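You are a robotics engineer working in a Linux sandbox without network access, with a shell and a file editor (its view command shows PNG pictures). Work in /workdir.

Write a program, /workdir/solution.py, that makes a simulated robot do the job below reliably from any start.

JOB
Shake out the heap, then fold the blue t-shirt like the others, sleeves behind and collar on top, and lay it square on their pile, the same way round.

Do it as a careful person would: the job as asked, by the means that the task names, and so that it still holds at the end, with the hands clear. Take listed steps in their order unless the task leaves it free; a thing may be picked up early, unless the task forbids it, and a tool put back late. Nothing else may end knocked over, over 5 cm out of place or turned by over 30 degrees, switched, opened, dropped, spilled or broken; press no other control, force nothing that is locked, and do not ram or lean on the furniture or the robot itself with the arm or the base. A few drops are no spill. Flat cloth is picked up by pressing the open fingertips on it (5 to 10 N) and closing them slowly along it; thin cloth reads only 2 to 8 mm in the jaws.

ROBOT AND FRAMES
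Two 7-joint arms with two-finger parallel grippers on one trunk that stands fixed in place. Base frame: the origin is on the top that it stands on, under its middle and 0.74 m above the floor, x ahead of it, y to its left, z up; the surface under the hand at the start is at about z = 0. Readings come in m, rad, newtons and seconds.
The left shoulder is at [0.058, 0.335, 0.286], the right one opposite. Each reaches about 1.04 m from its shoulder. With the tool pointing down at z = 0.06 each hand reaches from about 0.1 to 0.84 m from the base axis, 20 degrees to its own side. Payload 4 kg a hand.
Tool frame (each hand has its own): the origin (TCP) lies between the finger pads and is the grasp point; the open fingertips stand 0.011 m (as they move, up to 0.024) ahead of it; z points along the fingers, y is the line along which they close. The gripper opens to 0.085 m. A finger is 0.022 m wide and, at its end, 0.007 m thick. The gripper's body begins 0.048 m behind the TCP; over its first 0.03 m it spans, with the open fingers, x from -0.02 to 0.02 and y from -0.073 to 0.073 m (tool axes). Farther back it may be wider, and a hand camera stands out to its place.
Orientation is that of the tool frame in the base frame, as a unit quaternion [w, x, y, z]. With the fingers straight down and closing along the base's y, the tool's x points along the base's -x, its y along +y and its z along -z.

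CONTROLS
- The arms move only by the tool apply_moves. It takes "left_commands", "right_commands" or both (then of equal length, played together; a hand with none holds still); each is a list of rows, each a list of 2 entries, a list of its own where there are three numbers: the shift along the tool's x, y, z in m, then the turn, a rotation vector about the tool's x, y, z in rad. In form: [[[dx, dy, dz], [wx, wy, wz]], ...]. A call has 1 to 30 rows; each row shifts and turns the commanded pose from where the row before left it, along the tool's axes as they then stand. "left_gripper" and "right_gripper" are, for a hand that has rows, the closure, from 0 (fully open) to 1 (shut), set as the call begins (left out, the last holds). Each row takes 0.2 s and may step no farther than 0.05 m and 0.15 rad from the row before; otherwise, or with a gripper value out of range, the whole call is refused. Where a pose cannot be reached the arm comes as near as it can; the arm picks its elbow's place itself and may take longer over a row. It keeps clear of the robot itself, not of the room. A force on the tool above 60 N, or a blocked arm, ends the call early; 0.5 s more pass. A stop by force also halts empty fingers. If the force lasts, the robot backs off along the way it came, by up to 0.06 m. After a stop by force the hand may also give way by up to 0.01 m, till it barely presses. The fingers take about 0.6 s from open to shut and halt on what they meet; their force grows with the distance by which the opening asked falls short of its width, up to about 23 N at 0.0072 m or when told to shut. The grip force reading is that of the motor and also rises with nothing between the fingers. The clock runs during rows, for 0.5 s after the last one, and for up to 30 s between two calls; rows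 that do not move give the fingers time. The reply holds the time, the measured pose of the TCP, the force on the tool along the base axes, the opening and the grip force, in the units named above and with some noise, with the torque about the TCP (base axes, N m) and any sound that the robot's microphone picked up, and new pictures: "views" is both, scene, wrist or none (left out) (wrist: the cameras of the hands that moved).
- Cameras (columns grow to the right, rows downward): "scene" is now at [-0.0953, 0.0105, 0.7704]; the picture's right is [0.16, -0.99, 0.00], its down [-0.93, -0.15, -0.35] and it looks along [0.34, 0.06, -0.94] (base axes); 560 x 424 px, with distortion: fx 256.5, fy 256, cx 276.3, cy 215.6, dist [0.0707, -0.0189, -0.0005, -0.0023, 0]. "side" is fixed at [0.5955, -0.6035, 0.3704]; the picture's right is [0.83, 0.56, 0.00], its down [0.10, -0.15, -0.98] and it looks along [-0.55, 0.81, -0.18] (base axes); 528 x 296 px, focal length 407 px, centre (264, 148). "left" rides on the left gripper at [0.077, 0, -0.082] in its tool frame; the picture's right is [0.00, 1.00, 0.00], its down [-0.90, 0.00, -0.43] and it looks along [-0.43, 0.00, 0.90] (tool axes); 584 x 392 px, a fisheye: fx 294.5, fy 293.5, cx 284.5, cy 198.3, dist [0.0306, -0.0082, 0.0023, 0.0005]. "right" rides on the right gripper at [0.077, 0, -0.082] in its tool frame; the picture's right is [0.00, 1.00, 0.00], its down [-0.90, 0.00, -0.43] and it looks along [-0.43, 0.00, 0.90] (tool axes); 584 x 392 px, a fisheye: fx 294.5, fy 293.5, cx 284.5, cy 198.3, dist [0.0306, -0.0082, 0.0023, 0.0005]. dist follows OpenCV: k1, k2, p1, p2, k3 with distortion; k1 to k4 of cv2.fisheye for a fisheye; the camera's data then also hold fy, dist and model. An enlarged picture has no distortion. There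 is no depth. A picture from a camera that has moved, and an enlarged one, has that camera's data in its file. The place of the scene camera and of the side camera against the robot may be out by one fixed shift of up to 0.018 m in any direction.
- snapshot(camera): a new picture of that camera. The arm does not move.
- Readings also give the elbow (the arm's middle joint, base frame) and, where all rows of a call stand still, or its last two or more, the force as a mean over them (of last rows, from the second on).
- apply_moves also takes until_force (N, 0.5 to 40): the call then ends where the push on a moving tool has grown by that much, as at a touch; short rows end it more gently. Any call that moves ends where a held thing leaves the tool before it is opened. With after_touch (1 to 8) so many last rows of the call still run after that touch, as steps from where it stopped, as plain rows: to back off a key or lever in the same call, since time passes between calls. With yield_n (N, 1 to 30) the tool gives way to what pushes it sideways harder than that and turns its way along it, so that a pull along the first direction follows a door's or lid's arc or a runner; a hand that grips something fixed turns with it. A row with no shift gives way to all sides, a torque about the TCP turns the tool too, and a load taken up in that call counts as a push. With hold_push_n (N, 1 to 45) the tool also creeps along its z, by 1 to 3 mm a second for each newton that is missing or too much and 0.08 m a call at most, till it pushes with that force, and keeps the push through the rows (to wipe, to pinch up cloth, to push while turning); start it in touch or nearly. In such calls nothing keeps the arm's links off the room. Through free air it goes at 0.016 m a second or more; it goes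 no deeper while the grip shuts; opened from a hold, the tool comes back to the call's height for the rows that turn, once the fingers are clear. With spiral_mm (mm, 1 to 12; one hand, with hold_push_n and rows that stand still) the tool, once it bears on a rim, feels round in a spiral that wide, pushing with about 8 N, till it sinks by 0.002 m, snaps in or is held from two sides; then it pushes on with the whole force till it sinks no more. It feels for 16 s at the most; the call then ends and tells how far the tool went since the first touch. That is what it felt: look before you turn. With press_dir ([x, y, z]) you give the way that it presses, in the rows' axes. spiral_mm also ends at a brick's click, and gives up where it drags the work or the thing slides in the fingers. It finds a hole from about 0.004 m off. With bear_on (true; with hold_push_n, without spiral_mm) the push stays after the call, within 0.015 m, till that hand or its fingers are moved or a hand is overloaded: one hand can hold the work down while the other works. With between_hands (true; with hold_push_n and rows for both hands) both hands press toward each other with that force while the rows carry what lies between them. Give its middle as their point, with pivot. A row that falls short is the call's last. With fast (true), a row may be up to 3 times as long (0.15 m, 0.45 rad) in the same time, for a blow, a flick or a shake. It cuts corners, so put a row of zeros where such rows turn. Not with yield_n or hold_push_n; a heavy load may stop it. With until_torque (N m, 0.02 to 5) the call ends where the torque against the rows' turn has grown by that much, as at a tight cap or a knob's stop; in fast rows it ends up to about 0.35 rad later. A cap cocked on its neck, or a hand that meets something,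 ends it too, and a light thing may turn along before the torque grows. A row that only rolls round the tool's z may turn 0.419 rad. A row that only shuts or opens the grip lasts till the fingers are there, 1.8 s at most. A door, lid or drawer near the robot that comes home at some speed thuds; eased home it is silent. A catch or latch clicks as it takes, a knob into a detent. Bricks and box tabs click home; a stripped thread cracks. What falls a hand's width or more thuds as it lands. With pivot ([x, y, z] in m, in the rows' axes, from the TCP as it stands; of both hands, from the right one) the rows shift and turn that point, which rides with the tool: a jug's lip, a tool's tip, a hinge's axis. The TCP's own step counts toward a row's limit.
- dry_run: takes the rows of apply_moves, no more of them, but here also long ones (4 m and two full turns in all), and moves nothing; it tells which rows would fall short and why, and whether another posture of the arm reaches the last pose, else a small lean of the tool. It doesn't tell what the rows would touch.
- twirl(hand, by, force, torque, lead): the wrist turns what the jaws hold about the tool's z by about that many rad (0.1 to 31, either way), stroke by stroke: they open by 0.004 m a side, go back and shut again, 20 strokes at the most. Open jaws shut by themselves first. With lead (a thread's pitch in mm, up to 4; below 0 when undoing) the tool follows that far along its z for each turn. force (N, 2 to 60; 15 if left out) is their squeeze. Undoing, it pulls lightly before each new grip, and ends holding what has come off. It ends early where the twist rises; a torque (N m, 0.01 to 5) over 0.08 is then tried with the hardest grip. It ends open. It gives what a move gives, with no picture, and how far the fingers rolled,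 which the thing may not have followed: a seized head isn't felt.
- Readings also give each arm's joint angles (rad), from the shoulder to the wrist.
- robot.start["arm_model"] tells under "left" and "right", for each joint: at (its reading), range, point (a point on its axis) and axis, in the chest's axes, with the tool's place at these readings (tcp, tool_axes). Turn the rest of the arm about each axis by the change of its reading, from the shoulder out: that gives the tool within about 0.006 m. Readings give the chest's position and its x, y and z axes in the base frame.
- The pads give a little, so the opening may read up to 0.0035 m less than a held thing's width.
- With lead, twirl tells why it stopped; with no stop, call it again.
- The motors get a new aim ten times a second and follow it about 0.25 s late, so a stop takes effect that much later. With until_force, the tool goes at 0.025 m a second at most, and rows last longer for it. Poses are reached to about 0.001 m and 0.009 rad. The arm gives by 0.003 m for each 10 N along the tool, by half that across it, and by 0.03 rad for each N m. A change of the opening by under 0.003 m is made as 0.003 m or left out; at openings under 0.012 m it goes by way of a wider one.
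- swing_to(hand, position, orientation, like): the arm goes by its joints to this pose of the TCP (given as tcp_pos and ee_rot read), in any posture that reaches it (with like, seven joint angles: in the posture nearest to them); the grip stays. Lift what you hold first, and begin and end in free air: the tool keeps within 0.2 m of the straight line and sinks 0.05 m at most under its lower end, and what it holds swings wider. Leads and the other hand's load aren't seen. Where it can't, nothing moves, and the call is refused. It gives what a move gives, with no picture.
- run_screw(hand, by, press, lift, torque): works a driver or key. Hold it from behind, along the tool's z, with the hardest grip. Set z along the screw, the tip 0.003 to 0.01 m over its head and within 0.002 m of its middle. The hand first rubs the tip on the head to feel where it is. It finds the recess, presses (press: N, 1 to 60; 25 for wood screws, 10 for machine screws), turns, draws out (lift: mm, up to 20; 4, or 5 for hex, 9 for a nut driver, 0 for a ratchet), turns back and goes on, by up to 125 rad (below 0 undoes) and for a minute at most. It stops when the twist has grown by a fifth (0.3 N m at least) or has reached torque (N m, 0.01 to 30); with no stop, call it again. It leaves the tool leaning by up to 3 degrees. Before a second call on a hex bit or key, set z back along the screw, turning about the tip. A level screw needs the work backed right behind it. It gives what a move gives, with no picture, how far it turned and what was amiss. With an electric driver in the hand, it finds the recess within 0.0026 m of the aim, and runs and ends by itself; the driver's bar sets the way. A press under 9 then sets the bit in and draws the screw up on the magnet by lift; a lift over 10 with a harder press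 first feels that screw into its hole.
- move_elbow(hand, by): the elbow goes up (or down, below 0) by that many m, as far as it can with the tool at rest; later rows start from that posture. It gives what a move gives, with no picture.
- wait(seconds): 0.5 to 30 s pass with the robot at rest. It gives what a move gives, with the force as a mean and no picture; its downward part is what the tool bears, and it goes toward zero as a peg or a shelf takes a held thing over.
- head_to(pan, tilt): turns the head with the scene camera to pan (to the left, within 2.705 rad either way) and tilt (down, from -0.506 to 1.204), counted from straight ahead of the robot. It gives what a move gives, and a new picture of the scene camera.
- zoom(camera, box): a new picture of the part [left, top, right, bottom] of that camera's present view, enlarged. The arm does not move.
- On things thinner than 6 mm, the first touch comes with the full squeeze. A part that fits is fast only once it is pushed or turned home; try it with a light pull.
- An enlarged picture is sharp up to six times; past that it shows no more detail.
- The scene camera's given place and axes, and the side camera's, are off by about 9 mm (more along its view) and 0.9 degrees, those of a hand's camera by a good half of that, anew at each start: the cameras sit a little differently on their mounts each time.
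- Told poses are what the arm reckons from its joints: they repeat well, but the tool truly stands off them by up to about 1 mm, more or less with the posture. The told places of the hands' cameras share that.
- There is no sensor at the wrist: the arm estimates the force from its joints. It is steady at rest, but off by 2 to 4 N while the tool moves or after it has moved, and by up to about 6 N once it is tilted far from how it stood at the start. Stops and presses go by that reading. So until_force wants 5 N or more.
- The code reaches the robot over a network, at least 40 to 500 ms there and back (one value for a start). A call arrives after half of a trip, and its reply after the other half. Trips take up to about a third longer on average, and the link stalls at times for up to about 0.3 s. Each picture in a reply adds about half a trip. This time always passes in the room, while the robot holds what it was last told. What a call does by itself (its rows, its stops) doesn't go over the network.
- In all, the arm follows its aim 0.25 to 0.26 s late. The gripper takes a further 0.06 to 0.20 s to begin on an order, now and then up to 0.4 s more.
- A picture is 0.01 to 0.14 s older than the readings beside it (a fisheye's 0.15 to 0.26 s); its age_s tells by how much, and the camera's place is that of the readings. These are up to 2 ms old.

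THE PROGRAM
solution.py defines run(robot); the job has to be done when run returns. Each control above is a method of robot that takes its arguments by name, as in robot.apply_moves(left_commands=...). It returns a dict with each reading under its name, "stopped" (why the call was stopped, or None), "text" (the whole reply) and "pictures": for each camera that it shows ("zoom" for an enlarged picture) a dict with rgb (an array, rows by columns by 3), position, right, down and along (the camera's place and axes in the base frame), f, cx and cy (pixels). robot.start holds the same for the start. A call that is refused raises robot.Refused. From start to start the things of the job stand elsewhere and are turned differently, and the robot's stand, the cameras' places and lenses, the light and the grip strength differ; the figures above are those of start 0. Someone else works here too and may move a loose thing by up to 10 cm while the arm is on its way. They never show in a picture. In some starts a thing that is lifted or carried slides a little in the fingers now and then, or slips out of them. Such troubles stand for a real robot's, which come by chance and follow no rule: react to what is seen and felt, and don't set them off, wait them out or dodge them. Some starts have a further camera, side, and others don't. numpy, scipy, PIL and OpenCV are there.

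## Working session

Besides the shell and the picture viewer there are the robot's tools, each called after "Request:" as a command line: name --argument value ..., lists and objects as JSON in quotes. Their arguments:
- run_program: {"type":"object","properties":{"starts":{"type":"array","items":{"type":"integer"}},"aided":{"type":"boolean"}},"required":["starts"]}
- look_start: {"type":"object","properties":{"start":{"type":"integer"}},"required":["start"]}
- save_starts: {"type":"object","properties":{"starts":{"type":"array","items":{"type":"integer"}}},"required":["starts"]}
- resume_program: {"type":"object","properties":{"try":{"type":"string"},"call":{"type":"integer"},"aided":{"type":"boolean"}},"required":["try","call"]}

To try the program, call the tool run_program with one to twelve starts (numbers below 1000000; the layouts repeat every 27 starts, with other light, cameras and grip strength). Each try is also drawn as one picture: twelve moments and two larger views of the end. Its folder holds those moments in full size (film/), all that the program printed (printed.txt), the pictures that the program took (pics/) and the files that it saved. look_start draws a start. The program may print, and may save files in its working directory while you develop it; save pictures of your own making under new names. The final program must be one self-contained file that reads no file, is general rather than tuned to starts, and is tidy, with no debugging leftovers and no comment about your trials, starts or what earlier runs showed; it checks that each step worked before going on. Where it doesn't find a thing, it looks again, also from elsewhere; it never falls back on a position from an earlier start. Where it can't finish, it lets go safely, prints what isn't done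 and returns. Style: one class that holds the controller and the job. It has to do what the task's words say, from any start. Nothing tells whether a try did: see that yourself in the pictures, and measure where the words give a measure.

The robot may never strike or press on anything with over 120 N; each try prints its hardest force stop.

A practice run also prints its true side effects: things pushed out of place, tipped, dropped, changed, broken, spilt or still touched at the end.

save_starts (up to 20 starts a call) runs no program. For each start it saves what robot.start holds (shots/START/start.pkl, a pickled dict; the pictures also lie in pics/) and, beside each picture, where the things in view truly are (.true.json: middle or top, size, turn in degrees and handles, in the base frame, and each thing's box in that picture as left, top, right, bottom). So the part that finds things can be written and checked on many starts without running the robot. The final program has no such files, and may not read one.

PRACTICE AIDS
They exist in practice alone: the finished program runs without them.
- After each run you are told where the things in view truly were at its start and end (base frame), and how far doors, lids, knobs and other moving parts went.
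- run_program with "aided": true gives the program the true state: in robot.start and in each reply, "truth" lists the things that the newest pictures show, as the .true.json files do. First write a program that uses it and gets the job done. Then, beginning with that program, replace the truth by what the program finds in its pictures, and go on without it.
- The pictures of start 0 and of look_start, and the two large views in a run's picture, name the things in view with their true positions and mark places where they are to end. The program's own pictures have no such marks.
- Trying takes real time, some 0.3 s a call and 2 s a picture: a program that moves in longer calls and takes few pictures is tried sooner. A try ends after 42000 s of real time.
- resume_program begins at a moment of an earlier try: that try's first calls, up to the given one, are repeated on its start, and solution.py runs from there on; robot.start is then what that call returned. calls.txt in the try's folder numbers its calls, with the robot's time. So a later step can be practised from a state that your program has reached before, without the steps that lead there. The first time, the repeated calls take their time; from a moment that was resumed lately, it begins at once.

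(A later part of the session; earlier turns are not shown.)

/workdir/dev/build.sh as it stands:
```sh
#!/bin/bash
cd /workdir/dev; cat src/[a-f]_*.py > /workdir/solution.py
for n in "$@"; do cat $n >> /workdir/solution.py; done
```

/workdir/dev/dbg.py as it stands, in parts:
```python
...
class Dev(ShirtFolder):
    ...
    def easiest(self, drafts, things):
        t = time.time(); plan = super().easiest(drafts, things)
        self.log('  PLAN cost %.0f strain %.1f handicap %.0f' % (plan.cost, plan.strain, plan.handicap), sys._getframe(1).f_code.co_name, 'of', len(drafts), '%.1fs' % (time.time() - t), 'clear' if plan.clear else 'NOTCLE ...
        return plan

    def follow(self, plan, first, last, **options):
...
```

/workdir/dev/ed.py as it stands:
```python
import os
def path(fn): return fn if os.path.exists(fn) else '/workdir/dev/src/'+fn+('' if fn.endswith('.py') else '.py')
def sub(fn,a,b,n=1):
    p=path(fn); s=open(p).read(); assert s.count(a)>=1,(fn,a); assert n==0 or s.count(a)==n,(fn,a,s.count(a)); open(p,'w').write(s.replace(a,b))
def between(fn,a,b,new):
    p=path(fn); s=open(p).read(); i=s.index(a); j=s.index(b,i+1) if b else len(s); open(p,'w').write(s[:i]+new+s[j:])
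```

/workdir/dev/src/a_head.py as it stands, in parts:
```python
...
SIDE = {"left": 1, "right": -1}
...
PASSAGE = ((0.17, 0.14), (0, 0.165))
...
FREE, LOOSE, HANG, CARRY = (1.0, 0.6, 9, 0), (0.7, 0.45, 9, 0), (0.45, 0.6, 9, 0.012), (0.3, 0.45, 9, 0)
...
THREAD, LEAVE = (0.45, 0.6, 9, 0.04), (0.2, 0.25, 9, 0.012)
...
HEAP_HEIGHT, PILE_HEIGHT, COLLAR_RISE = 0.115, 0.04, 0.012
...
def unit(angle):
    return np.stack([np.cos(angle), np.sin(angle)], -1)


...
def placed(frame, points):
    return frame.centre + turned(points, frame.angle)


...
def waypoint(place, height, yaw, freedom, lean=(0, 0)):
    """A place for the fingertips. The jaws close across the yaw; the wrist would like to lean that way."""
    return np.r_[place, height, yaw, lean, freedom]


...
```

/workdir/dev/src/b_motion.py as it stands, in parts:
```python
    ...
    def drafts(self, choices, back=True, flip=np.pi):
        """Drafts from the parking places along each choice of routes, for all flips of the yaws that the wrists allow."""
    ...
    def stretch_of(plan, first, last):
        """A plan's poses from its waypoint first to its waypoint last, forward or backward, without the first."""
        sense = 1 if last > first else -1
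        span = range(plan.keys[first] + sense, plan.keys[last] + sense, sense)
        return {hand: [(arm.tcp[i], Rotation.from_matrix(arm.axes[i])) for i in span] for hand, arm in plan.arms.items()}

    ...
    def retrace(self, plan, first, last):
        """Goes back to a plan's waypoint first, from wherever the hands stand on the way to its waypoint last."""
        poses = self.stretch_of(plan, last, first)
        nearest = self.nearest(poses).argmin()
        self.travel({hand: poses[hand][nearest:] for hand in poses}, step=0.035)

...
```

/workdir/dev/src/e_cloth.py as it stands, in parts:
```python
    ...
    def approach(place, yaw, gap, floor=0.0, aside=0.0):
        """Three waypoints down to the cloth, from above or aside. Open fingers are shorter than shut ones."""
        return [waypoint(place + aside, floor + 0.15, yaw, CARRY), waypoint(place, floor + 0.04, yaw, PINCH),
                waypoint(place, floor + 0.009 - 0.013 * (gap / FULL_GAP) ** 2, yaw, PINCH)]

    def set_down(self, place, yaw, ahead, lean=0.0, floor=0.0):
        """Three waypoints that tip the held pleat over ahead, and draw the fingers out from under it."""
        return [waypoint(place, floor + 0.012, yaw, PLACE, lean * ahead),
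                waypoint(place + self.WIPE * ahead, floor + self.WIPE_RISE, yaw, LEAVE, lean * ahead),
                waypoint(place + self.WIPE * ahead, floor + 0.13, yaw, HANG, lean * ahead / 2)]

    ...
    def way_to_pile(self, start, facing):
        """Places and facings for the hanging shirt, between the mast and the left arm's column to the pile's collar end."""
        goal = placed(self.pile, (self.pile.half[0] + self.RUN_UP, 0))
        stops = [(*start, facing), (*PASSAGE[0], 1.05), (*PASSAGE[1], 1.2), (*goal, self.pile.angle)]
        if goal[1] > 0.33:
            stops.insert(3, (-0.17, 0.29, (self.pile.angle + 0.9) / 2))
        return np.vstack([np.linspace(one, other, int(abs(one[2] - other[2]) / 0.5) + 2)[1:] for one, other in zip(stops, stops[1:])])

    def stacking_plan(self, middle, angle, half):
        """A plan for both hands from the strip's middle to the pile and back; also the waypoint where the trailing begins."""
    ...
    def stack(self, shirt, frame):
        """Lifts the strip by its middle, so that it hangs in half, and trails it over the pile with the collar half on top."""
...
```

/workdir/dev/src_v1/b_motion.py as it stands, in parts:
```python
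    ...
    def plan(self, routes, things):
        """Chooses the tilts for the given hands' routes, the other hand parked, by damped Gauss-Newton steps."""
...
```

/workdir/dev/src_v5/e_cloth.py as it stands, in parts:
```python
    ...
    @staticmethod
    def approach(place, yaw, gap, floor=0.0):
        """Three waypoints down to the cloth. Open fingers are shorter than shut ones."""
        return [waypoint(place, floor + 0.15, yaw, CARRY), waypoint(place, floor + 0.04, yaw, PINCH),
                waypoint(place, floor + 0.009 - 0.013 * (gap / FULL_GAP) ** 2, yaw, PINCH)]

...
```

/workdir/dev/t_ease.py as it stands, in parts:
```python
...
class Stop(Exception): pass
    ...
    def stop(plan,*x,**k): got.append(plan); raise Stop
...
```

```bash
cd /workdir/dev; cat src/e_cloth.py
```

```text
    # ---- Handling cloth ----

    @staticmethod
    def approach(place, yaw, gap, floor=0.0, aside=0.0):
        """Three waypoints down to the cloth, from above or aside. Open fingers are shorter than shut ones."""
        return [waypoint(place + aside, floor + 0.15, yaw, CARRY), waypoint(place, floor + 0.04, yaw, PINCH),
                waypoint(place, floor + 0.009 - 0.013 * (gap / FULL_GAP) ** 2, yaw, PINCH)]

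    def set_down(self, place, yaw, ahead, lean=0.0, floor=0.0):
        """Three waypoints that tip the held pleat over ahead, and draw the fingers out from under it."""
        return [waypoint(place, floor + 0.012, yaw, PLACE, lean * ahead),
                waypoint(place + self.WIPE * ahead, floor + self.WIPE_RISE, yaw, LEAVE, lean * ahead),
                waypoint(place + self.WIPE * ahead, floor + 0.13, yaw, HANG, lean * ahead / 2)]

    def holding(self, hands):
        return all(self.state[hand + "_finger_gap"] > 0.0012 for hand in hands)

    def pinch(self, plan, shirt, gap, sweeps, at=1):
        """Follows a plan down the approach at that waypoint, presses, and shuts the jaws while they sweep along the cloth."""
        self.set_out(plan, gap=gap)
        if at > 1:
            self.follow(plan, 1, at)
        if self.has_moved(self.blue, shirt.overview, self.follow(plan, at, at + 1, views="scene")["pictures"]["scene"]):
            raise Setback("the shirt has been moved")
        self.follow(plan, at + 1, at + 2, step=0.02)
        still, press = {hand: [] for hand in plan.hands}, dict(hold_push_n=7)
        for _ in range(4):
            self.move(still, rest=3, **press)
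            if all(self.state[hand + "_force"][2] > 3.5 for hand in plan.hands):
                break
        shares = np.array([[0.34], [0.67], [1], [1]])
        self.move(self.shifted({hand: shares * np.r_[sweep, 0] for hand, sweep in zip(plan.hands, sweeps)}), gap=0, **press)
        if not self.holding(plan.hands):
            self.move(still, rest=2, **press)
        self.check_hold(plan.hands)

    def check_hold(self, hands):
        if not self.holding(hands):
            raise Setback("the cloth is not in the jaws")

    def let_go(self, plan, at, gap=0.02):
        """Opens the jaws at the waypoint where a set_down begins, and follows the plan to its end."""
        with suppress(Blocked):
            self.follow(plan, at, at + 1, step=0.015, gap=gap, rest=2)
        self.withdraw(plan, at + 1)

    # ---- Shaking out ----

    def far_ends(self, shirt, aslant):
        """Grips at the two ends of the shirt's longest extent, or of the longest that lies well aslant to it."""
        chords = (shirt.rim[::2, None] - shirt.rim[::2]).reshape(-1, 2)
        longest = bearing(chords[length(chords).argmax()])
        if aslant:
            longest = bearing(chords[(length(chords) * (np.abs(np.sin(bearing(chords) - longest)) > 0.55)).argmax()])
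        frame = box(shirt.points.mean(0), longest, (0, 0))
        for _ in range(1 if aslant else 2):
            along, across = local(frame, shirt.points).T
            ends = placed(frame, [[end - sense * self.HEAP_INSET, across[sense * (end - along) < 0.014].mean()]
                                  for sense, end in ((1, along.max()), (-1, along.min()))])
            frame.angle = bearing(ends[0] - ends[1])
        return ends

    def hem_corners(self, shirt, frame):
        rim, grips = local(frame, shirt.rim), []
        for side in (1, -1):
            corner = rim[(rim @ (-1, side) - 10 * np.maximum(length(rim - OUTLINE[0] * (1, side)) - 0.05, 0)).argmax()]
            grips.append(corner + (self.HEM_INSET, -side * (self.HEM_GAP / 2 - self.HEM_OUT)))
        return placed(frame, grips)

    def hanging_plan(self, grips, gap, sweep, freedom, roll):
        """A plan that lifts the shirt by two places; with no roll the jaws close across the line between them."""
        span, choices = length(grips[0] - grips[1]) - 2 * sweep, []
        for pair in (grips, grips[::-1]):
            line = bearing(pair[0] - pair[1])
            turn = wrap(np.pi / 2 - line)
            if abs(turn) < 1.9:
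                yaws = {hand: line + roll + np.pi * (hand == "left") for hand in HANDS}
                choices.append({hand: self.approach(grip, yaws[hand], gap) + [
                    waypoint(grip - SIDE[hand] * sweep * unit(line), 0.12, yaws[hand], CARRY),
                    waypoint(self.middle + (0, SIDE[hand] * span / 2), HANG_HEIGHT, yaws[hand] + turn, freedom, (0, 0.15 * SIDE[hand]))]
                    for hand, grip in zip(HANDS, pair)})
        return self.easiest(self.drafts(choices, back=False, flip=2 * np.pi if freedom is LOOSE and not roll else np.pi), [self.basin])

    def hang_up(self, shirt, grips, gap, sweep, freedom, roll):
        """Lifts the shirt by two places, draws it taut and shakes it."""
        span, plan = length(grips[0] - grips[1]) - 2 * sweep, self.hanging_plan(grips, gap, sweep, freedom, roll)
        if not plan.clear:
            plan = self.hanging_plan(grips, gap, sweep, freedom, np.pi / 2 - roll)
        self.pinch(plan, shirt, gap, [route[plan.keys[4], :2] - route[plan.keys[3], :2] for route in plan.routes.values()])
        self.follow(plan, 3, 5)
        if self.holding(HANDS):
            self.move(self.shifted({hand: [(0, SIDE[hand] * (0.5 - span) / 2, 0)] for hand in HANDS}), step=0.01, until_force=6)
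        strokes = np.array([(0, 0, 0), *self.SHAKE * 2, (0, 0, 0), (0, 0, 0), (0, 0, 0)])
        self.travel(self.shifted({hand: strokes - (0, SIDE[hand] * self.SLACK, 0) for hand in HANDS}), step=0.145, fast=True)

    def front_shows(self, by_hem):
        """Whether the hanging shirt turns its front to the robot. A print that hangs upside down may be on a flap of its back."""
        middle = np.mean([self.here(hand)[:3] for hand in HANDS], 0)
        places = np.stack(np.meshgrid(np.arange(-0.11, 0.11, CELL), np.arange(-0.46, -0.1 if by_hem else 0.045, CELL)), -1)
        points = middle + np.concatenate([0 * places[..., :1], places], -1)
        colours, _ = self.sample(self.picture("scene", points.reshape(-1, 3)), points)
        emblem, wings = self.find_print(colours, self.hull(self.blob(self.blue(colours))), places)
        return emblem is not None and (by_hem or wings is None or wings[1] > emblem[1])

    def lay_out(self, spots, depth, freedom):
        """Trails the hanging shirt down on the best of the spots: (handicap, held edge's place, its way, turn of the hands)."""
        now = {hand: self.here(hand) for hand in HANDS}
        span, drafts = length(now["left"][:2] - now["right"][:2]), []
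        for handicap, place, ahead, turn in sorted(spots, key=lambda spot: spot[0])[:5]:
            routes = {}
            for hand in HANDS:
                offset, yaw = (0, SIDE[hand] * span / 2), now[hand][3] + turn
                end, first = place + turned(offset, turn), place - (depth + self.DRAG) * ahead
                route = [now[hand]] + [
                    waypoint(now[hand][:2] - offset + share * (first - now[hand][:2] + offset) + turned(offset, share * turn),
                             HANG_HEIGHT + share * (depth + 0.04 - HANG_HEIGHT), now[hand][3] + share * turn, freedom)
                    for share in (1 / 3, 2 / 3, 1)]
                route += [waypoint(end - (depth + self.DRAG - 0.03) * ahead, depth - 0.02, yaw, freedom),
                          waypoint(end - 0.045 * ahead, 0.035, yaw, CARRY, 0.8 * self.LEAN * ahead), *self.set_down(end, yaw, ahead, self.LEAN)]
                routes[hand] = route + [self.parked(hand, route[-1])]
            drafts.append(self.draft(routes, True, handicap))
        plan = self.easiest(drafts, [self.basin])
        self.follow(plan, 0, 6)
        self.let_go(plan, 6)

    def shake_roughly(self, shirt, grips, depth):
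        """Shakes the shirt by any two places, and lays it so that its hem is likely to be free and face up."""
        self.tucked = None
        angles = np.radians(np.arange(-172.5, 180, 15))
        spots = self.spots(np.where(HUNG_OUTLINE > 0.3, depth, HUNG_OUTLINE), angles[np.abs(np.sin(angles)) < 0.8], self.basin)
        self.hang_up(shirt, grips, self.HEAP_GAP, self.HEAP_SWEEP, LOOSE, 0)
        front = np.pi * self.front_shows(by_hem=False)
        self.lay_out([(handicap, place, -unit(angle), wrap(angle - front)) for handicap, place, angle in spots
                      if np.cos(angle - front) > 0], depth, LOOSE)

    def shake_by_ends(self, shirt, aslant):
        self.shake_roughly(shirt, self.far_ends(shirt, aslant), 0.31)

    def shake_by_shoulders(self, shirt, frame):
        rim = local(frame, shirt.rim)
        corners = placed(frame, [rim[(rim @ (1, side)).argmax()] for side in (1, -1)])
        grips = np.array([shirt.points[length(shirt.points - corner) < 0.03].mean(0) for corner in corners])
        self.shake_roughly(shirt, grips, np.clip(local(frame, grips)[:, 0].max(), 0.31, 0.39))

    def shake_by_hem(self, shirt, frame):
        """Ends with the shirt face up, and with its collar pointing a way from which the hands can turn it to the pile."""
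        self.hang_up(shirt, self.hem_corners(shirt, frame), self.HEM_GAP, self.HEM_SWEEP, CARRY, np.pi / 2)
        front = np.pi * self.front_shows(by_hem=True)
        self.lay_out([(handicap, place, -unit(angle), wrap(angle - front)) for handicap, place, angle in self.flat_spots
                      if abs(wrap(angle - front)) < 2], SHIRT_LENGTH - 0.02, CARRY)
        self.tucked = set()

    # ---- Folding ----

    def tuck(self, shirt, frame):
        """Lifts the shirt by the ends of a crease till a side hangs free, and lays it back with that side trailing under."""
        side = frame.spread[0]
        crease = self.CREASE + self.ROLL
        if len(frame.spread) == 1:
            crease += np.clip(self.CREASE - np.median(self.flank(shirt, frame, -side)), -0.005, 0.005)
        line = box(placed(frame, (0, side * (crease + self.TAPER * SHIRT_LENGTH / 2))), frame.angle - side * self.TAPER, (0, 0))
        along, across = local(line, shirt.points).T
        on_line = along[np.abs(across + side * 0.004) < CELL]
        ends = placed(line, [(on_line.min() + self.TUCK_INSET, 0), (on_line.max() - self.TUCK_INSET, 0)])
        inward, height = unit(line.angle - side * np.pi / 2), np.clip((side * across).max() + self.TUCK_CLEAR, 0.08, 0.15)
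        gap, yaw, routes = self.TUCK_GAP, line.angle, []
        for grip, sense in zip(ends, (-1, 1)):
            held = grip + gap / 2 * inward + sense * self.TAUT * unit(line.angle)
            arc = [(0.8 * height, height, 0), (height + self.OVERSHOOT, height - 0.01, 0), (0.04, 0.035, 0.8)]
            routes.append(self.approach(grip, yaw, gap)
                          + [waypoint(held + way * inward, up, yaw, CARRY, -lean * self.TUCK_LEAN * inward) for way, up, lean in arc]
                          + self.set_down(held + self.TUCK_END * inward, yaw, -inward, self.TUCK_LEAN))
        choices = [dict(zip(HANDS, pair)) for pair in (routes, routes[::-1]) if pair[0][0][1] > pair[1][0][1] - 0.12]
        plan = self.easiest(self.drafts(choices), [self.basin])
        self.pinch(plan, shirt, gap, [gap / 2 * inward] * 2)
        self.tucked.add(side)
        self.follow(plan, 3, 5, step=self.TUCK_STEP)
        self.follow(plan, 5, 7, step=self.TUCK_STEP)
        self.let_go(plan, 7)

    def way_to_pile(self, start, facing):
        """Places and facings for the hanging shirt, between the mast and the left arm's column to the pile's collar end."""
        goal = placed(self.pile, (self.pile.half[0] + self.RUN_UP, 0))
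        stops = [(*start, facing), (*PASSAGE[0], 1.05), (*PASSAGE[1], 1.2), (*goal, self.pile.angle)]
        if goal[1] > 0.33:
            stops.insert(3, (-0.17, 0.29, (self.pile.angle + 0.9) / 2))
        return np.vstack([np.linspace(one, other, int(abs(one[2] - other[2]) / 0.5) + 2)[1:] for one, other in zip(stops, stops[1:])])

    def stacking_plan(self, middle, angle, half):
        """A plan for both hands from the strip's middle to the pile and back; also the waypoint where the trailing begins."""
        drop, ahead = self.FOLDED_LENGTH - self.FOLD_GAP / 2, -unit(self.pile.angle)
        top, end = middle + 0.9 * drop * unit(angle), placed(self.pile, (self.FOLD_END + self.FOLD_GAP / 2 - self.pile.half[0], 0))
        way, routes, taut = self.way_to_pile(top, angle), {}, half + self.FOLD_TAUT
        for hand, side in SIDE.items():
            yaw, last_yaw = angle + np.pi / 2, self.pile.angle + np.pi / 2
            here, there = side * taut * unit(yaw), side * taut * unit(last_yaw)
            carried = [waypoint(stop[:2] + side * taut * unit(stop[2] + np.pi / 2), self.CARRY_HEIGHT, stop[2] + np.pi / 2, THREAD) for stop in way]
            routes[hand] = [
                *self.approach(middle + side * half * unit(yaw), yaw, self.FOLD_GAP, 0.002, side * 0.08 * unit(yaw)),
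                waypoint(top + here, drop + 0.02, yaw, CARRY), waypoint(top + here, self.CARRY_HEIGHT, yaw, HANG), *carried,
                *np.linspace(waypoint(way[-1, :2] + there, PILE_HEIGHT + drop - self.DIP, last_yaw, HANG, self.FOLD_LEAN * ahead),
                             waypoint(end + there - 0.03 * ahead, PILE_HEIGHT + 0.04, last_yaw, CARRY, self.FOLD_LEAN * ahead), 5),
                *self.set_down(end + there, last_yaw, ahead, self.FOLD_LEAN, PILE_HEIGHT + self.FOLD_FLOOR), *carried[-2::-1]]
        return self.easiest(self.drafts([routes]), [self.basin, self.pile]), 5 + len(way)

    def stack(self, shirt, frame):
        """Lifts the strip by its middle, so that it hangs in half, and trails it over the pile with the collar half on top."""
        self.locate_pile()
        self.turn_head(FRONT_VIEW)
        left, right = (np.polyfit(STATIONS, side * self.flank(shirt, frame, side), 1) for side in (1, -1))
        slope, offset = (left + right) / 2
        frame = box(placed(frame, (0, offset)), frame.angle + slope, (0, 0))
        fold = local(frame, shirt.rim)[:, 0].max() - self.FOLDED_LENGTH
        plan, over = self.stacking_plan(placed(frame, (fold, 0)), frame.angle, np.polyval(left - right, fold) / 2 - self.FOLD_INSET)
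        self.pinch(plan, shirt, self.FOLD_GAP, [self.FOLD_SWEEP * self.FOLD_GAP * unit(frame.angle)] * 2)
        try:
            for first, last, step in ((3, 5, 0.03), (5, over, 0.035), (over, over + 6, 0.025)):
                self.check_hold(HANDS)
                self.follow(plan, first, last, step=step)
        except Setback:
            self.retrace(plan, 4, over + 6)
            raise
        self.let_go(plan, over + 6, self.FOLD_OPEN)

    def fetch(self, shirt):
        """Brings the shirt back to the middle of the table with one hand, from the pile or from where it has fallen."""
        self.tucked = None
        grip, choices = shirt.points[self.outside(shirt, shirt.points).argmin()], []
        stops = np.array([self.middle] + [stop for stop in (*PASSAGE, (-0.17, 0.29)) if stop[0] > grip[0] - 0.06] + [grip])
        for hand in HANDS:
            yaws = np.unwrap(self.azimuth(hand, stops)) + np.pi
            way = [waypoint(stop, FETCH_HEIGHT, yaw, ROAM) for stop, yaw in zip(stops, yaws)]
            down = self.approach(grip, yaws[-1], self.HEAP_GAP, PILE_HEIGHT * (box_distance(self.pile, grip) < 0.02))
            choices.append({hand: [*way, *down, down[0], *way[::-1], waypoint(self.middle, 0.1, yaws[0], LOOSE), way[0]]})
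        plan, at = self.easiest(self.drafts(choices, flip=np.pi / 2), [self.basin]), len(stops) + 1
        try:
            self.pinch(plan, shirt, self.HEAP_GAP, [(self.HEAP_SWEEP, 0)], at)
        except Setback:
            self.retrace(plan, 0, at + 2)
            raise
        self.follow(plan, at + 2, len(plan.keys) - 3, step=0.035)
        self.let_go(plan, len(plan.keys) - 3, self.HEAP_GAP)

    HEAP_INSET, HEAP_GAP, HEM_GAP, HEM_OUT, HEM_INSET = 0.015, 0.04, 0.034, 0.004, 0.017
    HEAP_SWEEP, HEM_SWEEP = 0.003, 0.011
    LEAN, WIPE, WIPE_RISE, DRAG, SLACK = 0.2, 0.03, 0.025, 0.06, 0.009
    SHAKE = [(0.09, 0, -0.03), (0, 0, 0.015)]
    TAPER, CREASE, ROLL, TUCK_GAP, TUCK_INSET, TUCK_CLEAR, TUCK_LEAN, TUCK_END, TUCK_STEP, OVERSHOOT, TAUT = 0.015, 0.08, 0.005, 0.036, 0.016, 0.005, 0.5, 0.0, 0.025, 0.028, 0.002
    FOLDED_LENGTH, FOLD_INSET, FOLD_GAP, FOLD_SWEEP, FOLD_END, FOLD_LEAN, FOLD_FLOOR, FOLD_OPEN, FOLD_TAUT = 0.228, 0.014, 0.06, 0.5, -0.012, 0.5, 0.006, 0.03, 0.003
    CARRY_HEIGHT, RUN_UP, DIP = 0.28, 0.012, 0.0
```

```bash
cd /workdir/dev; cat src/f_job.py; cat dbg.py x2.py x3.py t_bench.py all2.sh
```

```text
    # ---- Looking ----

    def turn_head(self, view):
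        if view != self.view:
            self.call("head_to", **view)
            self.view = view
        return self.picture("scene")

    def close_ups(self, place, views):
        """Pictures of a place by both hand cameras, from one or two viewpoints each."""
        routes = {}
        for hand, side in SIDE.items():
            route = [waypoint(place + (0.06, 0.15 * side), 0.21, np.pi, CARRY),
                     waypoint(place + (0.12, 0.17 * side), 0.29, np.pi * (1 + 0.92 * side), CARRY)][:views]
            routes[hand] = [self.parked(hand, route[0]), *route, self.parked(hand, route[-1])]
        plan, pictures = self.easiest([self.draft(routes)], []), []
        with suppress(Blocked):
            for index in range(views):
                self.follow(plan, index, index + 1) if index else self.set_out(plan)
                self.call("wait", seconds=0.5)
                pictures += [self.picture(hand) for hand in HANDS]
            self.follow(plan, views, views + 1)
        self.park()
        return pictures

    def survey(self):
        """Finds the table, the pile and the basin, and fits the cameras' mounts."""
        self.park()
        overviews = [self.turn_head(FRONT_VIEW)]
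        for pan in (2.0, -2.0, 1.0, -1.0, 2.7):
            self.pile_view = dict(pan=pan, tilt=1.2)
            overviews.append(self.turn_head(self.pile_view))
            self.table = self.find_table(overviews)
            self.pile = self.find_pile(overviews[-1])
            if self.pile:
                break
        else:
            raise Unfinished("the pile of folded shirts is not to be seen")
        behind = self.enlarged(overviews[-1], lifted(np.vstack([box_corners(box(self.pile.centre, 0, (0.2, 0.2))), (0.1, 0)]), 0))
        front = self.turn_head(FRONT_VIEW)
        ahead = self.enlarged(front, lifted(np.array([[0.08, 0.3], [0.08, -0.3], [0.5, 0.42], [0.5, -0.42], [0.8, 0]]), 0))
        self.basin = self.find_basin(front, *BASIN_SEARCH)[1]
        heap = self.find_shirt([front], 0.04)
        self.calibrate([ahead, behind], self.close_ups(heap.points.mean(0) if heap else np.array([0.25, 0.0]), 2))
        self.table, self.pile = self.find_table(overviews), self.find_pile(behind) or self.pile

    def locate_pile(self):
        """Looks at the pile afresh, and farther round if it is not where it was."""
        for pan in (0, -0.5, 0.5):
            overview = self.turn_head(dict(self.pile_view, pan=min(self.pile_view["pan"] + pan, 2.7)))
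            pile = self.find_pile(self.enlarged(overview, lifted(box_corners(box(self.pile.centre, 0, (0.22, 0.22))), 0)))
            if pile:
                self.pile = pile
                return
        raise Unfinished("the pile of folded shirts is not to be seen")

    def look(self, view=FRONT_VIEW, height=0.006):
        """The shirt as it lies now, or None. A heap's foot hides behind its top, so the hands look at it as well."""
        for _ in range(3):
            overview = self.turn_head(view)
            shirt = self.find_shirt([overview], height)
            if shirt is None or view is FRONT_VIEW and shirt.points[:, 0].mean() < 0.05:
                return None
            pictures = [self.enlarged(overview, lifted(box_corners(box(
                (shirt.rim.min(0) + shirt.rim.max(0)) / 2, 0, np.ptp(shirt.rim, axis=0) / 2 + 0.02)), height))]
            if shirt.share < 0.35 and view is FRONT_VIEW:
                pictures += self.close_ups(shirt.points.mean(0), 1)
                if self.has_moved(self.blue, overview, self.picture("scene")):
                    continue
            shirt = self.find_shirt(pictures, height)
            if shirt:
                shirt.overview, shirt.picture = overview, pictures[0]
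                return shirt
        return None

    def look_behind(self):
        for view in (self.pile_view, *(dict(pan=pan, tilt=1.2) for pan in (1.0, 2.7, -1.0, -2.0, 0.0))):
            shirt = self.look(view, PILE_HEIGHT + 0.012)
            if shirt:
                return shirt
        raise Unfinished("the blue shirt is not to be seen")

    # ---- The job ----

    def attempt(self, step, *arguments):
        """Whether a step went through. If not, the hands are parked and the failure is counted against it."""
        try:
            step(*arguments)
        except Setback as setback:
            self.failures[step] += 1.5 if isinstance(setback, Blocked) else 1
            self.park()
            return False
        self.failures.clear()
        return True

    def check_basin(self, picture):
        """Fails if a picture clearly shows the basin elsewhere than where it was."""
        clarity, basin = self.find_basin(picture, self.basin.centre, 0.12)
        basin.angle = self.basin.angle + wrap(2 * (basin.angle - self.basin.angle)) / 2
        shift = length(box_corners(basin) - box_corners(self.basin)).mean()
        if clarity > 0.045 and shift > (0.025 if picture["camera"] == "scene" else 0.016):
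            self.basin = basin
            raise Setback("the basin has been moved")

    def slide_basin(self, way, plan):
        (hand,), last = plan.hands, len(plan.keys) - 1
        self.set_out(plan, gap=0.05)
        self.call("wait", seconds=0.5)
        self.check_basin(self.picture(hand))
        self.check_basin(dict(self.follow(plan, 1, 2, views="scene")["pictures"]["scene"], camera="scene"))
        self.follow(plan, 2, 3, step=0.02)
        self.move({hand: []}, rest=1, gap=0)
        if not self.holding(plan.hands):
            raise Setback("the basin's wall was not caught")
        self.basin_way = self.basin_way or way
        for index, basin in enumerate(way[1:], 3):
            self.follow(plan, index, index + 1, step=0.03)
            self.basin = basin
        self.follow(plan, last - 2, last, gap=0.035, rest=3)

    def make_room(self):
        """Slides the basin along the table's edge, out of the way, and works out where the shirt can be spread."""
        self.basin = self.find_basin(self.turn_head(FRONT_VIEW), *BASIN_SEARCH)[1]
        while not self.basin_way and self.failures.total() < 5:
            heap = self.find_shirt([self.turn_head(FRONT_VIEW)], 0.04) or self.look_behind()
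            things = [box(heap.points.mean(0), 0, (0.08, 0.08), HEAP_HEIGHT)]
            plans = ((way, self.basin_plan(way, things)) for way in self.basin_ways(heap.rim))
            way, plan = next(((way, plan) for way, plan in plans if plan and plan.strain < 4), (None, None))
            if plan is None:
                break
            self.attempt(self.slide_basin, way, plan)
        spots, least = self.spots(OUTLINE, np.radians(np.arange(40, 125, 14)), self.basin), max(1.55 - self.pile.angle, 0.85)
        if spots[0][0] > 40:
            raise Unfinished("there is no room to spread the shirt")
        self.flat_spots = [(handicap + 100 * max(least - angle, 0), place, angle) for handicap, place, angle in spots]
        self.middle = np.mean([place + SHIRT_LENGTH / 2 * unit(angle) for _, place, angle in spots], 0)

    def restore_basin(self):
        """Slides the basin back to where it stood, unless the shirt lies in its way."""
        if not self.basin_way:
            return
        home, shirt = self.basin_way[0], self.find_shirt([self.turn_head(FRONT_VIEW)])
        if shirt and min(box_distance(basin, shirt.points).min() for basin in self.basin_way) < 0:
            raise Unfinished("the shirt lies in its way")
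        for _ in range(4):
            far = length(self.basin.centre - home.centre)
            if far < 0.025 and abs(self.basin.angle - home.angle) < 0.25:
                return
            way = [self.basin, *(basin for basin in self.basin_way[:0:-1] if length(basin.centre - home.centre) < far - 0.03), home]
            plan = self.basin_plan(way, [])
            if plan is None:
                break
            if self.attempt(self.slide_basin, way, plan):
                self.attempt(self.check_basin, self.picture("scene"))
        raise Unfinished("the hands cannot get at it")

    def lies_neatly(self, shirt, done):
        """The shirt's frame if it lies flat and face up, with no side folded but those that were tucked; else None."""
        if self.tucked is None or shirt.emblem is None:
            return None
        misfit, frame = self.fit_front(shirt)
        whole = frame.filled > 0.94 and frame.short < 0.01 + 0.005 * done.count(self.shake_by_hem) + 0.01 * len(self.tucked)
        straight = all(self.flank(shirt, frame, side).max() < self.CREASE + 0.022 for side in {1, -1} - {*frame.spread})
        return frame if misfit < 0.0065 and whole and straight and {*frame.spread, *self.tucked} == {1, -1} else None

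    def lies_on_pile(self, shirt):
        """Whether the shirt lies face up on the pile, with its edges at the pile's."""
        rim = local(self.pile, shirt.rim)
        overhang = np.array([rim.max(0), -rim.min(0)]) - PILE_HALF
        return shirt.emblem is not None and np.abs(overhang).max() < PILE_TOLERANCE + 0.005

    def next_steps(self, shirt, done):
        """The steps that suit a shirt on the table, the best first, each with its further arguments."""
        steps, frame = [], self.lies_neatly(shirt, done)
        if frame:
            steps.append((self.tuck if frame.spread else self.stack, frame))
        misfit, frame = self.fit_hem(shirt)
        if misfit < 0.009:
            face_up = shirt.emblem is not None and (shirt.wings is None or (shirt.wings - shirt.emblem) @ unit(frame.angle) > -0.015)
            if done[-1] == self.shake_by_shoulders or face_up and (done[-1] != self.shake_by_hem or steps):
                steps.append((self.shake_by_hem, frame))
            steps.append((self.shake_by_shoulders, frame))
        aslant = done[-1] == self.shake_by_ends and done.count(self.shake_by_ends) % 3 > 0
        return steps + [(self.shake_by_ends, aslant or self.failures[self.shake_by_ends] > 1), (self.fetch,)]

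    def fold_and_stack(self):
        """Looks at the shirt and takes the step that suits it, till it lies folded on the pile."""
        done = [None]
        for _ in range(MOST_STEPS):
            shirt = self.look()
            if shirt:
                steps = self.next_steps(shirt, done)
            else:
                shirt, steps = self.look_behind(), [(self.fetch,)]
                if done[-1] == self.stack and self.lies_on_pile(shirt):
                    return
            step, *arguments = next((step for step in steps if self.failures[step[0]] < 3), [None])
            if step is None:
                raise Unfinished("the hands cannot get at it")
            if self.attempt(step, shirt, *arguments):
                done.append(step)
        raise Unfinished("it would not come to lie neatly")

    def work(self):
        """Does the job, and puts the basin back even if the job has to be given up."""
        for stages, aim in (((self.survey, self.make_room, self.fold_and_stack), "the blue t-shirt is not folded on the pile"),
                            ((self.restore_basin,), "the basin is not back in its place")):
            try:
                for stage in stages:
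                    stage()
            except (Unfinished, Setback) as trouble:
                print(f"Not done: {aim}: {trouble}.")
                with suppress(Unfinished, Setback):
                    self.park()


import os, sys, time, pickle


class Dev(ShirtFolder):
    def __init__(self, robot):
        super().__init__(robot)
        self.st = int(os.environ.get('ST') or os.getcwd().split('start')[-1].split('_')[0])
        self.n, self.t0, self.truth = 0, time.time(), robot.start.get('truth') or []
        self.logf = open(os.environ.get('LOG', 'log.txt'), 'w'); self.k = 0; self.story = []; self.out = os.environ.get('OUT', '')

    def log(self, *a):
        print(*a, file=self.logf, flush=True)

    def thing(self, word):
        return next((t for t in self.truth if word in t['name']), None)

    def call(self, control, **kw):
        t = time.time(); self.n += 1
        try:
            out = super().call(control, **kw)
        except Blocked as e:
            self.log(self.n, control, 'REFUSED', e); raise
        rows = max([len(v) for k, v in kw.items() if k.endswith('commands')] or [0])
        who = '<'.join([f.name for f in __import__('traceback').extract_stack()[-2::-1] if f.name not in ('move', 'travel', 'call')][:3])
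        self.log('%d %s[%s] %s clock %s real %.0f/%.0f %s' % (self.n, control, rows or '', who, out.get('clock'), time.time() - t, time.time() - self.t0, 'STOP ' + out['stopped'] if out.get('stopped') else ''))
        if 'left_tcp_pos' in out and control in ('apply_moves', 'swing_to'):
            for h in HANDS:
                if h + '_commands' in kw or kw.get('hand') == h:
                    w = self.here(h)
                    self.log('    ', h[0], 'tip', w[:3].round(4).tolist(), 'yaw/lean', w[3:6].round(2).tolist(), 'F', out[h + '_force'], 'gap', out[h + '_finger_gap'], out[h + '_finger_force'], np.round(out[h + '_joint angles'], 1).tolist())
        for l in out['text'].split('\n'):
            if not l.startswith(('clock', 'left_', 'right_', 'chest', 'head pan', 'left joints', 'right joints', 'taken')) and 'cy of its own' not in l and l != out.get('stopped'): self.log('     |', l)
        if out.get('truth'):
            self.truth = [t for t in self.truth if t['name'] not in [u['name'] for u in out['truth']]] + out['truth']
            t = self.thing('blue t')
            line = str((t['own_corners'], t['neck'], t['lies_open'], t['top_z'])) if t else ''
            if line != getattr(self, 'tline', ''): self.log('     T', line)
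            self.tline = line
        return out

    def explain(self, plan):
        T = plan.terms ** 2; n = (T.shape[1] - 25) // len(plan.hands); o = {}
        for i, h in enumerate(plan.hands):
            t = T[:, i * n:(i + 1) * n]; k = 0
            for name, m in (('pos', 3), ('lean', 3), ('yaw', 1), ('lev', 1), ('roll', 2), ('lim', 7), ('sing', 2), ('floor', 22), ('steep', 1), ('body', 18), ('self', 10)):
                v = t[:, k:k + m].sum(1); k += m
                if v.sum() > 4: o[h[0] + name] = '%d@%d' % (v.sum(), np.searchsorted(plan.keys, v.argmax()))
        v = T[:, -22:].sum(1)
        if v.sum() > 3: o['arms'] = '%d@%d' % (v.sum(), np.searchsorted(plan.keys, v.argmax()))
        o['smooth'] = round(plan.cost - T.sum()); return o

    def easiest(self, drafts, things):
        t = time.time(); plan = super().easiest(drafts, things)
        self.log('  PLAN cost %.0f strain %.1f handicap %.0f' % (plan.cost, plan.strain, plan.handicap), sys._getframe(1).f_code.co_name, 'of', len(drafts), '%.1fs' % (time.time() - t), 'clear' if plan.clear else 'NOTCLEAR', self.explain(plan))
        return plan

    def follow(self, plan, first, last, **options):
        who = sys._getframe(1).f_code.co_name
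        if who in ('tuck', 'stack', 'lay_out') and 'views' not in options: options['views'] = 'both'
        if who == 'stack' and options.get('step') == 0.025: self.turn_head(self.pile_view); super().follow(plan, first, first + 1, **options); super().follow(plan, first + 1, first + 4, **options); first += 4
        if who == 'let_go' and 'gap' in options and sys._getframe(2).f_code.co_name != 'lay_out': options['views'] = 'wrist'
        reply = super().follow(plan, first, last, **options)
        miss = max(length(self.pose(h)[0] - a.tcp[plan.keys[last]]) for h, a in plan.arms.items())
        drift = max(np.abs(self.joints(h) - a.joints[plan.keys[last]]).max() for h, a in plan.arms.items())
        if miss > 0.005 or drift > 0.35: self.log('  MISS %.3f drift %.2f' % (miss, drift), {h: a.joints[plan.keys[last]].round(1).tolist() for h, a in plan.arms.items()})
        return reply

    def find_basin(self, picture, near, radius):
        score, basin = super().find_basin(picture, near, radius); t = self.thing('basin')
        self.log('  BASIN', picture['camera'], radius, '%.4f' % score, basin.centre.round(3), round(np.degrees(basin.angle)), t and (t['centre'], t['yaw']))
        return score, basin

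    def find_print(self, *a):
        found = super().find_print(*a)
        if sys._getframe(1).f_code.co_name == 'front_shows': self.log('  PRINT', found)
        return found

    def look(self, *a, **k):
        shirt = super().look(*a, **k)
        if shirt is None: self.log('  LOOK none'); return None
        self.k += 1
        self.log('  LOOK', self.k, 'share %.2f' % shirt.share, 'emblem', shirt.emblem, self.thing('blue t'))
        self.save()
        pickle.dump(dict(picture=shirt.picture, overview=shirt.overview, rim=shirt.rim, mount=self.mount, table=self.table, pile=self.pile, basin=self.basin, truth=self.truth, n=self.n), open(self.out + 'look%02d.pkl' % self.k, 'wb'))
        return shirt

    def squared(self, shirt, angle):
        """The rectangle that the folded shirt fills, facing about that way, with the collar's rise included."""
        near = box_distance(box(shirt.points.mean(0), 0, (0.3, 0.3)), shirt.places) < 0
        window = np.ix_(near.any(1), near.any(0))
        shape = self.best_rectangle(2.0 * shirt.mask[window] - 1, shirt.places[window], shirt.points.mean(0),
                                    angle + np.radians(np.arange(-14, 14.1, 1)))
        return box(placed(shape, (COLLAR_RISE / 2, 0)), shape.angle, shape.half + (COLLAR_RISE / 2, 0))

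    def next_steps(self, shirt, done):
        steps = super().next_steps(shirt, done)
        m, fr = self.fit_front(shirt) if shirt.emblem is not None else (1, None)
        self.log('  FRONT %.4f' % m, fr)
        if fr and m < 0.009: self.log('  FLANKS', [self.flank(shirt, fr, s).round(3).tolist() for s in (1, -1)])
        h = self.fit_hem(shirt); self.log('  HEM %.4f' % h[0], h[1])
        self.story.append('%.2f/%.0f/%.2f/%.0f' % (shirt.share, 1000 * min(m, 0.099), fr.filled if fr else 0, 1000 * min(h[0], 0.099)))
        if steps[0][0] == self.stack: self.story.append(str((2 * self.squared(shirt, fr.angle).half).round(3)))
        if time.time() - self.t0 > self.limit and steps[0][0] not in (self.tuck, self.stack) or getattr(self, 'fetched', 0): raise Unfinished('time')
        return steps

    limit, force_fetch = 1e9, 0

    def attempt(self, step, *a):
        self.log('  STEP', step.__name__); self.story.append(step.__name__.split('_')[-1]); self.stop_after = getattr(self, 'stop_after', 0)
        ok = super().attempt(step, *a)
        if step == self.fetch and self.stop_after: self.fetched = 1
        return ok

    def lies_on_pile(self, shirt):
        ok = super().lies_on_pile(shirt); p = local(self.pile, shirt.rim)
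        self.story.append('on pile %s %s %s look %d' % (ok, p.min(0).round(3), p.max(0).round(3), self.k)); self.log('  ONPILE', self.k)
        if time.time() - self.t0 < self.force_fetch or not ok and time.time() - self.t0 < self.limit: self.stop_after = 1; return False
        return True if self.limit < 1e9 else ok

    def park(self):
        e = sys.exc_info()[1]
        if e: self.log('  SETBACK', e); self.story.append(str(e)[:40])
        super().park()

    def save(self):
        pickle.dump({k: v for k, v in vars(self).items() if k not in ('robot', 'logf', 'state', 'truth')}, open(self.out + 'self.pkl', 'wb'))


def run(robot):
    f = Dev(robot)
    try:
        trial(f, robot)
    except Exception as e:
        import traceback; f.log(traceback.format_exc()); print('ERR', repr(e)[:150], traceback.extract_tb(e.__traceback__)[-1].lineno)
    print('real', round(time.time() - f.t0), 'clock', f.state['clock'])


FOLDS = [dict(CREASE=0.09, FOLD_INSET=0.036), dict(CREASE=0.087, FOLD_INSET=0.042), dict(CREASE=0.09, FOLD_INSET=0.028)]
ORDER = [162, 163, 165, 166, 167, 170, 173, 174, 178, 181, 183, 184]


def trial(f, robot):
    i = ORDER.index(f.st) if f.st in ORDER else f.st; V = FOLDS[i % 3]; vars(f).update(V); f.log(V)
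    f.limit, f.force_fetch = 6800, 7200 * (i % 2)
    try:
        f.work()
    finally:
        print(V, f.story); f.log(f.story)


def trial(f, robot):
    f.survey(); f.log('table', f.table, 'pile', f.pile, f.thing('yellow'))
    f.make_room(); f.log('basin', f.basin, f.thing('basin'), 'middle', f.middle)
    try:
        spots = sorted(f.flat_spots, key=lambda s: s[2])
        for (_, place, angle), half in ((spots[-1], 0.045), (spots[1 + f.st % 5], 0.054)):
            plan, over = f.stacking_plan(place + 0.21 * unit(angle), angle + 0.08, half)
            f.log(plan.keys, over)
            try:
                f.set_out(plan, gap=0.06); f.follow(plan, 1, 2, views='scene')
                f.travel(f.stretch_of(plan, 3, 5), step=0.03, gap=0.008)
                f.follow(plan, 5, over, step=0.035, gap=0.008); f.follow(plan, over, over + 5, step=0.025); f.let_go(plan, over + 6, 0.03)
                print('through', round(np.degrees(angle)), round(plan.cost))
            except Setback as e:
                print('FAILED', round(np.degrees(angle)), round(plan.cost), e); f.log('FAILED', e)
                with suppress(Setback): f.retrace(plan, 5, over + 6)
                f.park()
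    finally:
        f.find_shirt = lambda *a: None
        f.restore_basin()
        print(f.story)
from t_st import *
from multiprocessing import Pool
HALF=float(sys.argv[1]); 
CASES=[(st,a) for st in (8,10,12,21,0,4,19,3) for a in (68,89,110)]
def one(c):
    f=make(c[0]); plan,over=f.stacking_plan(np.array([0.39,0.0]),np.radians(c[1]),HALF)
    a=[plan.arms[h] for h in HANDS]; D=(length(a[0].balls[:,:,None]-a[1].balls[:,None])-ARM_RADII[:,None]-ARM_RADII).min()
    k=plan.keys[3]; cam=[round(float(SIDE[h]*plan.arms[h].axes[k,:2,0]@unit(np.radians(c[1]+90)))) for h in HANDS]
    lean=[round(float(SIDE[h]*-plan.arms[h].axes[k,:2,2]@unit(np.radians(c[1]+90))),2) for h in HANDS]
    return round(plan.cost),round(float(D),3),cam,lean,Dev0.explain(f,plan)
if __name__=='__main__':
    t=time.time(); R=Pool(2).map(one,CASES)
    for c,r in zip(CASES,R): print(c,*r)
    print('sum',sum(r[0] for r in R),'%.0fs'%(time.time()-t))
#!/bin/bash
export OMP_NUM_THREADS=1 OPENBLAS_NUM_THREADS=1
one(){ for st in "$@"; do out=$(python3 mock2.py $st | grep -E "ERR|^\[" | sed -E 's/[0-9.]+\/[0-9]+\/[0-9.]+\/[0-9]+ //g; s/on pile [^,]*,//' | tr -d "',"); echo "$st $(grep 'PLAN cost' /tmp/mock$st.txt | grep -v close_ups | awk '{printf "%s:%s%s ",substr($8,1,3),$3,($12=="clear"?"":"!")}') short $(grep -c SHORT /tmp/mock$st.txt) miss $(grep -c MISS /tmp/mock$st.txt) $(grep LAID /tmp/mock$st.txt | sed -n 2p) $out"; done; }
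A=($@); [ $# = 0 ] && A=(0 1 2 3 4 5 6 7 8 9 10 11 12 13 14 15 16 17 18 19 20 21 22 24 25); n=$(( (${#A[@]}+1)/2 ))
one ${A[@]:0:$n} > /tmp/o1 & one ${A[@]:$n} > /tmp/o2; wait; cat /tmp/o1 /tmp/o2
```

```bash
cd /workdir/dev; cp -r src src_v6; cat t_st.py; cat > /tmp/e.py <<'EOF'
from ed import *
sub('e_cloth','''    def approach(place, yaw, gap, floor=0.0, aside=0.0):
        """Three waypoints down to the cloth, from above or aside. Open fingers are shorter than shut ones."""
        return [waypoint(place + aside, floor + 0.15, yaw, CARRY),''','''    def approach(place, yaw, gap, floor=0.0):
        """Three waypoints down to the cloth. Open fingers are shorter than shut ones."""
        return [waypoint(place, floor + 0.15, yaw, CARRY),''')
between('e_cloth','    def stacking_plan','    def stack(','''    def stacking_plan(self, middle, angle, half):
        """A plan for both hands from the strip's middle to the pile and back; also the waypoint where the trailing begins."""
        drop, ahead = self.FOLDED_LENGTH - self.FOLD_GAP / 2, -unit(self.pile.angle)
        top, end = middle + 0.9 * drop * unit(angle), placed(self.pile, (self.FOLD_END + self.FOLD_GAP / 2 - self.pile.half[0], 0))
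        way, routes, taut = self.way_to_pile(top, angle), {}, half + self.FOLD_TAUT
        first_yaw, yaw, last_yaw = np.array([min(angle, 1.2), angle, self.pile.angle]) + np.pi / 2
        for hand, side in SIDE.items():
            here, there = side * taut * unit(yaw), side * taut * unit(last_yaw)
            carried = [waypoint(stop[:2] + side * taut * unit(stop[2] + np.pi / 2), self.CARRY_HEIGHT, stop[2] + np.pi / 2, THREAD) for stop in way]
            routes[hand] = [
                waypoint(middle + side * (half + 0.06) * unit(first_yaw), 0.19, first_yaw, HANG),
                *self.approach(middle + side * half * unit(yaw), yaw, self.FOLD_GAP, 0.002),
                waypoint(top + here, drop + 0.02, yaw, CARRY), waypoint(top + here, self.CARRY_HEIGHT, yaw, HANG), *carried,
                *np.linspace(waypoint(way[-1, :2] + there, PILE_HEIGHT + drop - self.DIP, last_yaw, HANG, self.FOLD_LEAN * ahead),
                             waypoint(end + there - 0.03 * ahead, PILE_HEIGHT + 0.04, last_yaw, CARRY, self.FOLD_LEAN * ahead), 5),
                *self.set_down(end + there, last_yaw, ahead, self.FOLD_LEAN, PILE_HEIGHT + self.FOLD_FLOOR),
                *(point for point, stop in zip(carried[-2::-1], way[-2::-1]) if stop[0] <= PASSAGE[0][0])]
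        return self.easiest(self.drafts([routes]), [self.basin, self.pile]), 6 + len(way)

''')
sub('e_cloth','''unit(frame.angle)] * 2)
        try:
            for first, last, step in ((3, 5, 0.03), (5, over, 0.035)''','''unit(frame.angle)] * 2, at=2)
        try:
            for first, last, step in ((4, 6, 0.03), (6, over, 0.035)''')
sub('e_cloth','self.retrace(plan, 4, over + 6)','self.retrace(plan, 5, over + 6)')
sub('x3.py',"f.follow(plan, 1, 2, views='scene')","f.follow(plan, 1, 3, views='scene')")
sub('x3.py',"f.stretch_of(plan, 3, 5)","f.stretch_of(plan, 4, 6)")
sub('x3.py',"f.follow(plan, 5, over,","f.follow(plan, 6, over,")
sub('x3.py',"f.retrace(plan, 5, over","f.retrace(plan, 6, over")
sub('t_bench.py',"k=plan.keys[3]","k=plan.keys[4]")
sub('t_bench.py',"(68,89,110)","(68,96,126)")
EOF
PYTHONPATH=. python3 /tmp/e.py; ./build.sh; export OMP_NUM_THREADS=1 OPENBLAS_NUM_THREADS=1; python3 t_bench.py 0.054
```

```text
import os; os.environ['OMP_NUM_THREADS']='1'
from load import *
from mock2 import PILES
exec(open('dbg.py').read().split('def run')[0].replace('class Dev','class Dev0'))
def make(st):
    f=folder(st); L=layout(st); f.table=box(*L['table']); x,y,a=PILES[st]; f.pile=box((x,y),np.radians(a),(0.11,0.089),0.04); f.basin=box((0.26,-0.9),0,BASIN_HALF,0.085); return f
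if __name__=='__main__':
  for st in map(int,sys.argv[1].split(',')):
    for ang in (60,110):
        f=make(st); t=time.time(); plan,over=f.stacking_plan(np.array([0.38,0.02]),np.radians(ang),0.066)
        dev={h:(a.tcp+TCP_TO_TIP*a.axes[...,2]-plan.routes[h][:,:3]) for h,a in plan.arms.items()}
        print(st,ang,'cost %.0f'%plan.cost,'%.1fs'%(time.time()-t),plan.clear,'over',over,Dev0.explain(f,plan),'max dev',[length(d).max().round(3) for d in dev.values()],'at trail',[turned(d[plan.keys[over+1],:2],-f.pile.angle).round(3) for d in dev.values()])
(8, 68) 67 0.009 [1, -1] [0.22, 0.24] {'llean': '12@16', 'lroll': '4@1', 'rlean': '15@17', 'smooth': 29}
(8, 96) 62 0.011 [1, -1] [0.23, 0.22] {'llean': '11@17', 'rlean': '14@18', 'smooth': 27}
(8, 126) 63 0.009 [1, -1] [0.23, 0.23] {'llean': '11@18', 'rlean': '14@19', 'smooth': 27}
(10, 68) 67 0.007 [1, -1] [0.22, 0.24] {'llean': '11@5', 'lroll': '4@2', 'rlean': '17@17', 'smooth': 28}
(10, 96) 63 0.01 [1, -1] [0.24, 0.22] {'llean': '10@17', 'rlean': '17@18', 'smooth': 26}
(10, 126) 73 0.01 [1, -1] [0.24, 0.22] {'llean': '10@18', 'rlean': '21@19', 'smooth': 29}
(12, 68) 63 0.01 [1, -1] [0.22, 0.24] {'llean': '11@5', 'rlean': '11@17', 'smooth': 29}
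(12, 96) 64 0.009 [1, -1] [0.23, 0.23] {'llean': '10@23', 'rlean': '11@18', 'smooth': 29}
(12, 126) 73 0.008 [1, -1] [0.27, 0.18] {'llean': '10@18', 'rlean': '12@19', 'arms': '4@13', 'smooth': 30}
(21, 68) 70 0.01 [1, -1] [0.22, 0.24] {'llean': '12@5', 'rlean': '10@10', 'smooth': 31}
(21, 96) 64 0.011 [1, -1] [0.23, 0.23] {'llean': '11@17', 'rlean': '10@11', 'smooth': 29}
(21, 126) 60 0.01 [1, -1] [0.24, 0.22] {'llean': '10@18', 'rlean': '9@12', 'smooth': 28}
(0, 68) 79 0.009 [1, -1] [0.21, 0.25] {'llean': '11@5', 'lroll': '4@2', 'rlean': '28@18', 'smooth': 28}
(0, 96) 77 0.009 [1, -1] [0.23, 0.23] {'llean': '10@25', 'rlean': '28@19', 'smooth': 26}
(0, 126) 77 0.009 [1, -1] [0.23, 0.23] {'llean': '10@26', 'rlean': '27@20', 'smooth': 27}
(4, 68) 100 0.008 [1, -1] [0.25, 0.21] {'llean': '11@5', 'lroll': '4@1', 'rpos': '5@12', 'rlean': '23@18', 'ryaw': '13@13', 'smooth': 33}
(4, 96) 101 0.008 [1, -1] [0.25, 0.21] {'llean': '9@25', 'rpos': '6@13', 'rlean': '24@19', 'ryaw': '14@14', 'smooth': 33}
(4, 126) 92 0.007 [1, -1] [0.24, 0.21] {'llean': '9@26', 'rpos': '5@14', 'rlean': '23@20', 'ryaw': '9@15', 'smooth': 31}
(19, 68) 83 0.008 [1, 1] [0.02, 0.07] {'llean': '9@16', 'lroll': '4@4', 'rpos': '5@17', 'rlean': '18@17', 'smooth': 29}
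(19, 96) 80 0.008 [1, 1] [0.06, 0.08] {'llean': '8@17', 'lroll': '4@1', 'rpos': '5@18', 'rlean': '18@18', 'smooth': 29}
(19, 126) 80 0.008 [1, 1] [0.09, 0.1] {'llean': '8@18', 'rpos': '5@19', 'rlean': '17@19', 'smooth': 30}
(3, 68) 64 0.011 [1, 1] [0.03, 0.07] {'llean': '7@17', 'lroll': '4@4', 'rlean': '23@17', 'rroll': '4@11', 'smooth': 22}
(3, 96) 61 0.011 [1, 1] [0.08, 0.1] {'llean': '5@18', 'lroll': '4@1', 'rlean': '23@18', 'rroll': '4@12', 'smooth': 21}
(3, 126) 60 0.012 [1, 1] [0.1, 0.11] {'llean': '5@19', 'rlean': '23@19', 'rroll': '4@13', 'smooth': 22}
sum 1743 75s
```

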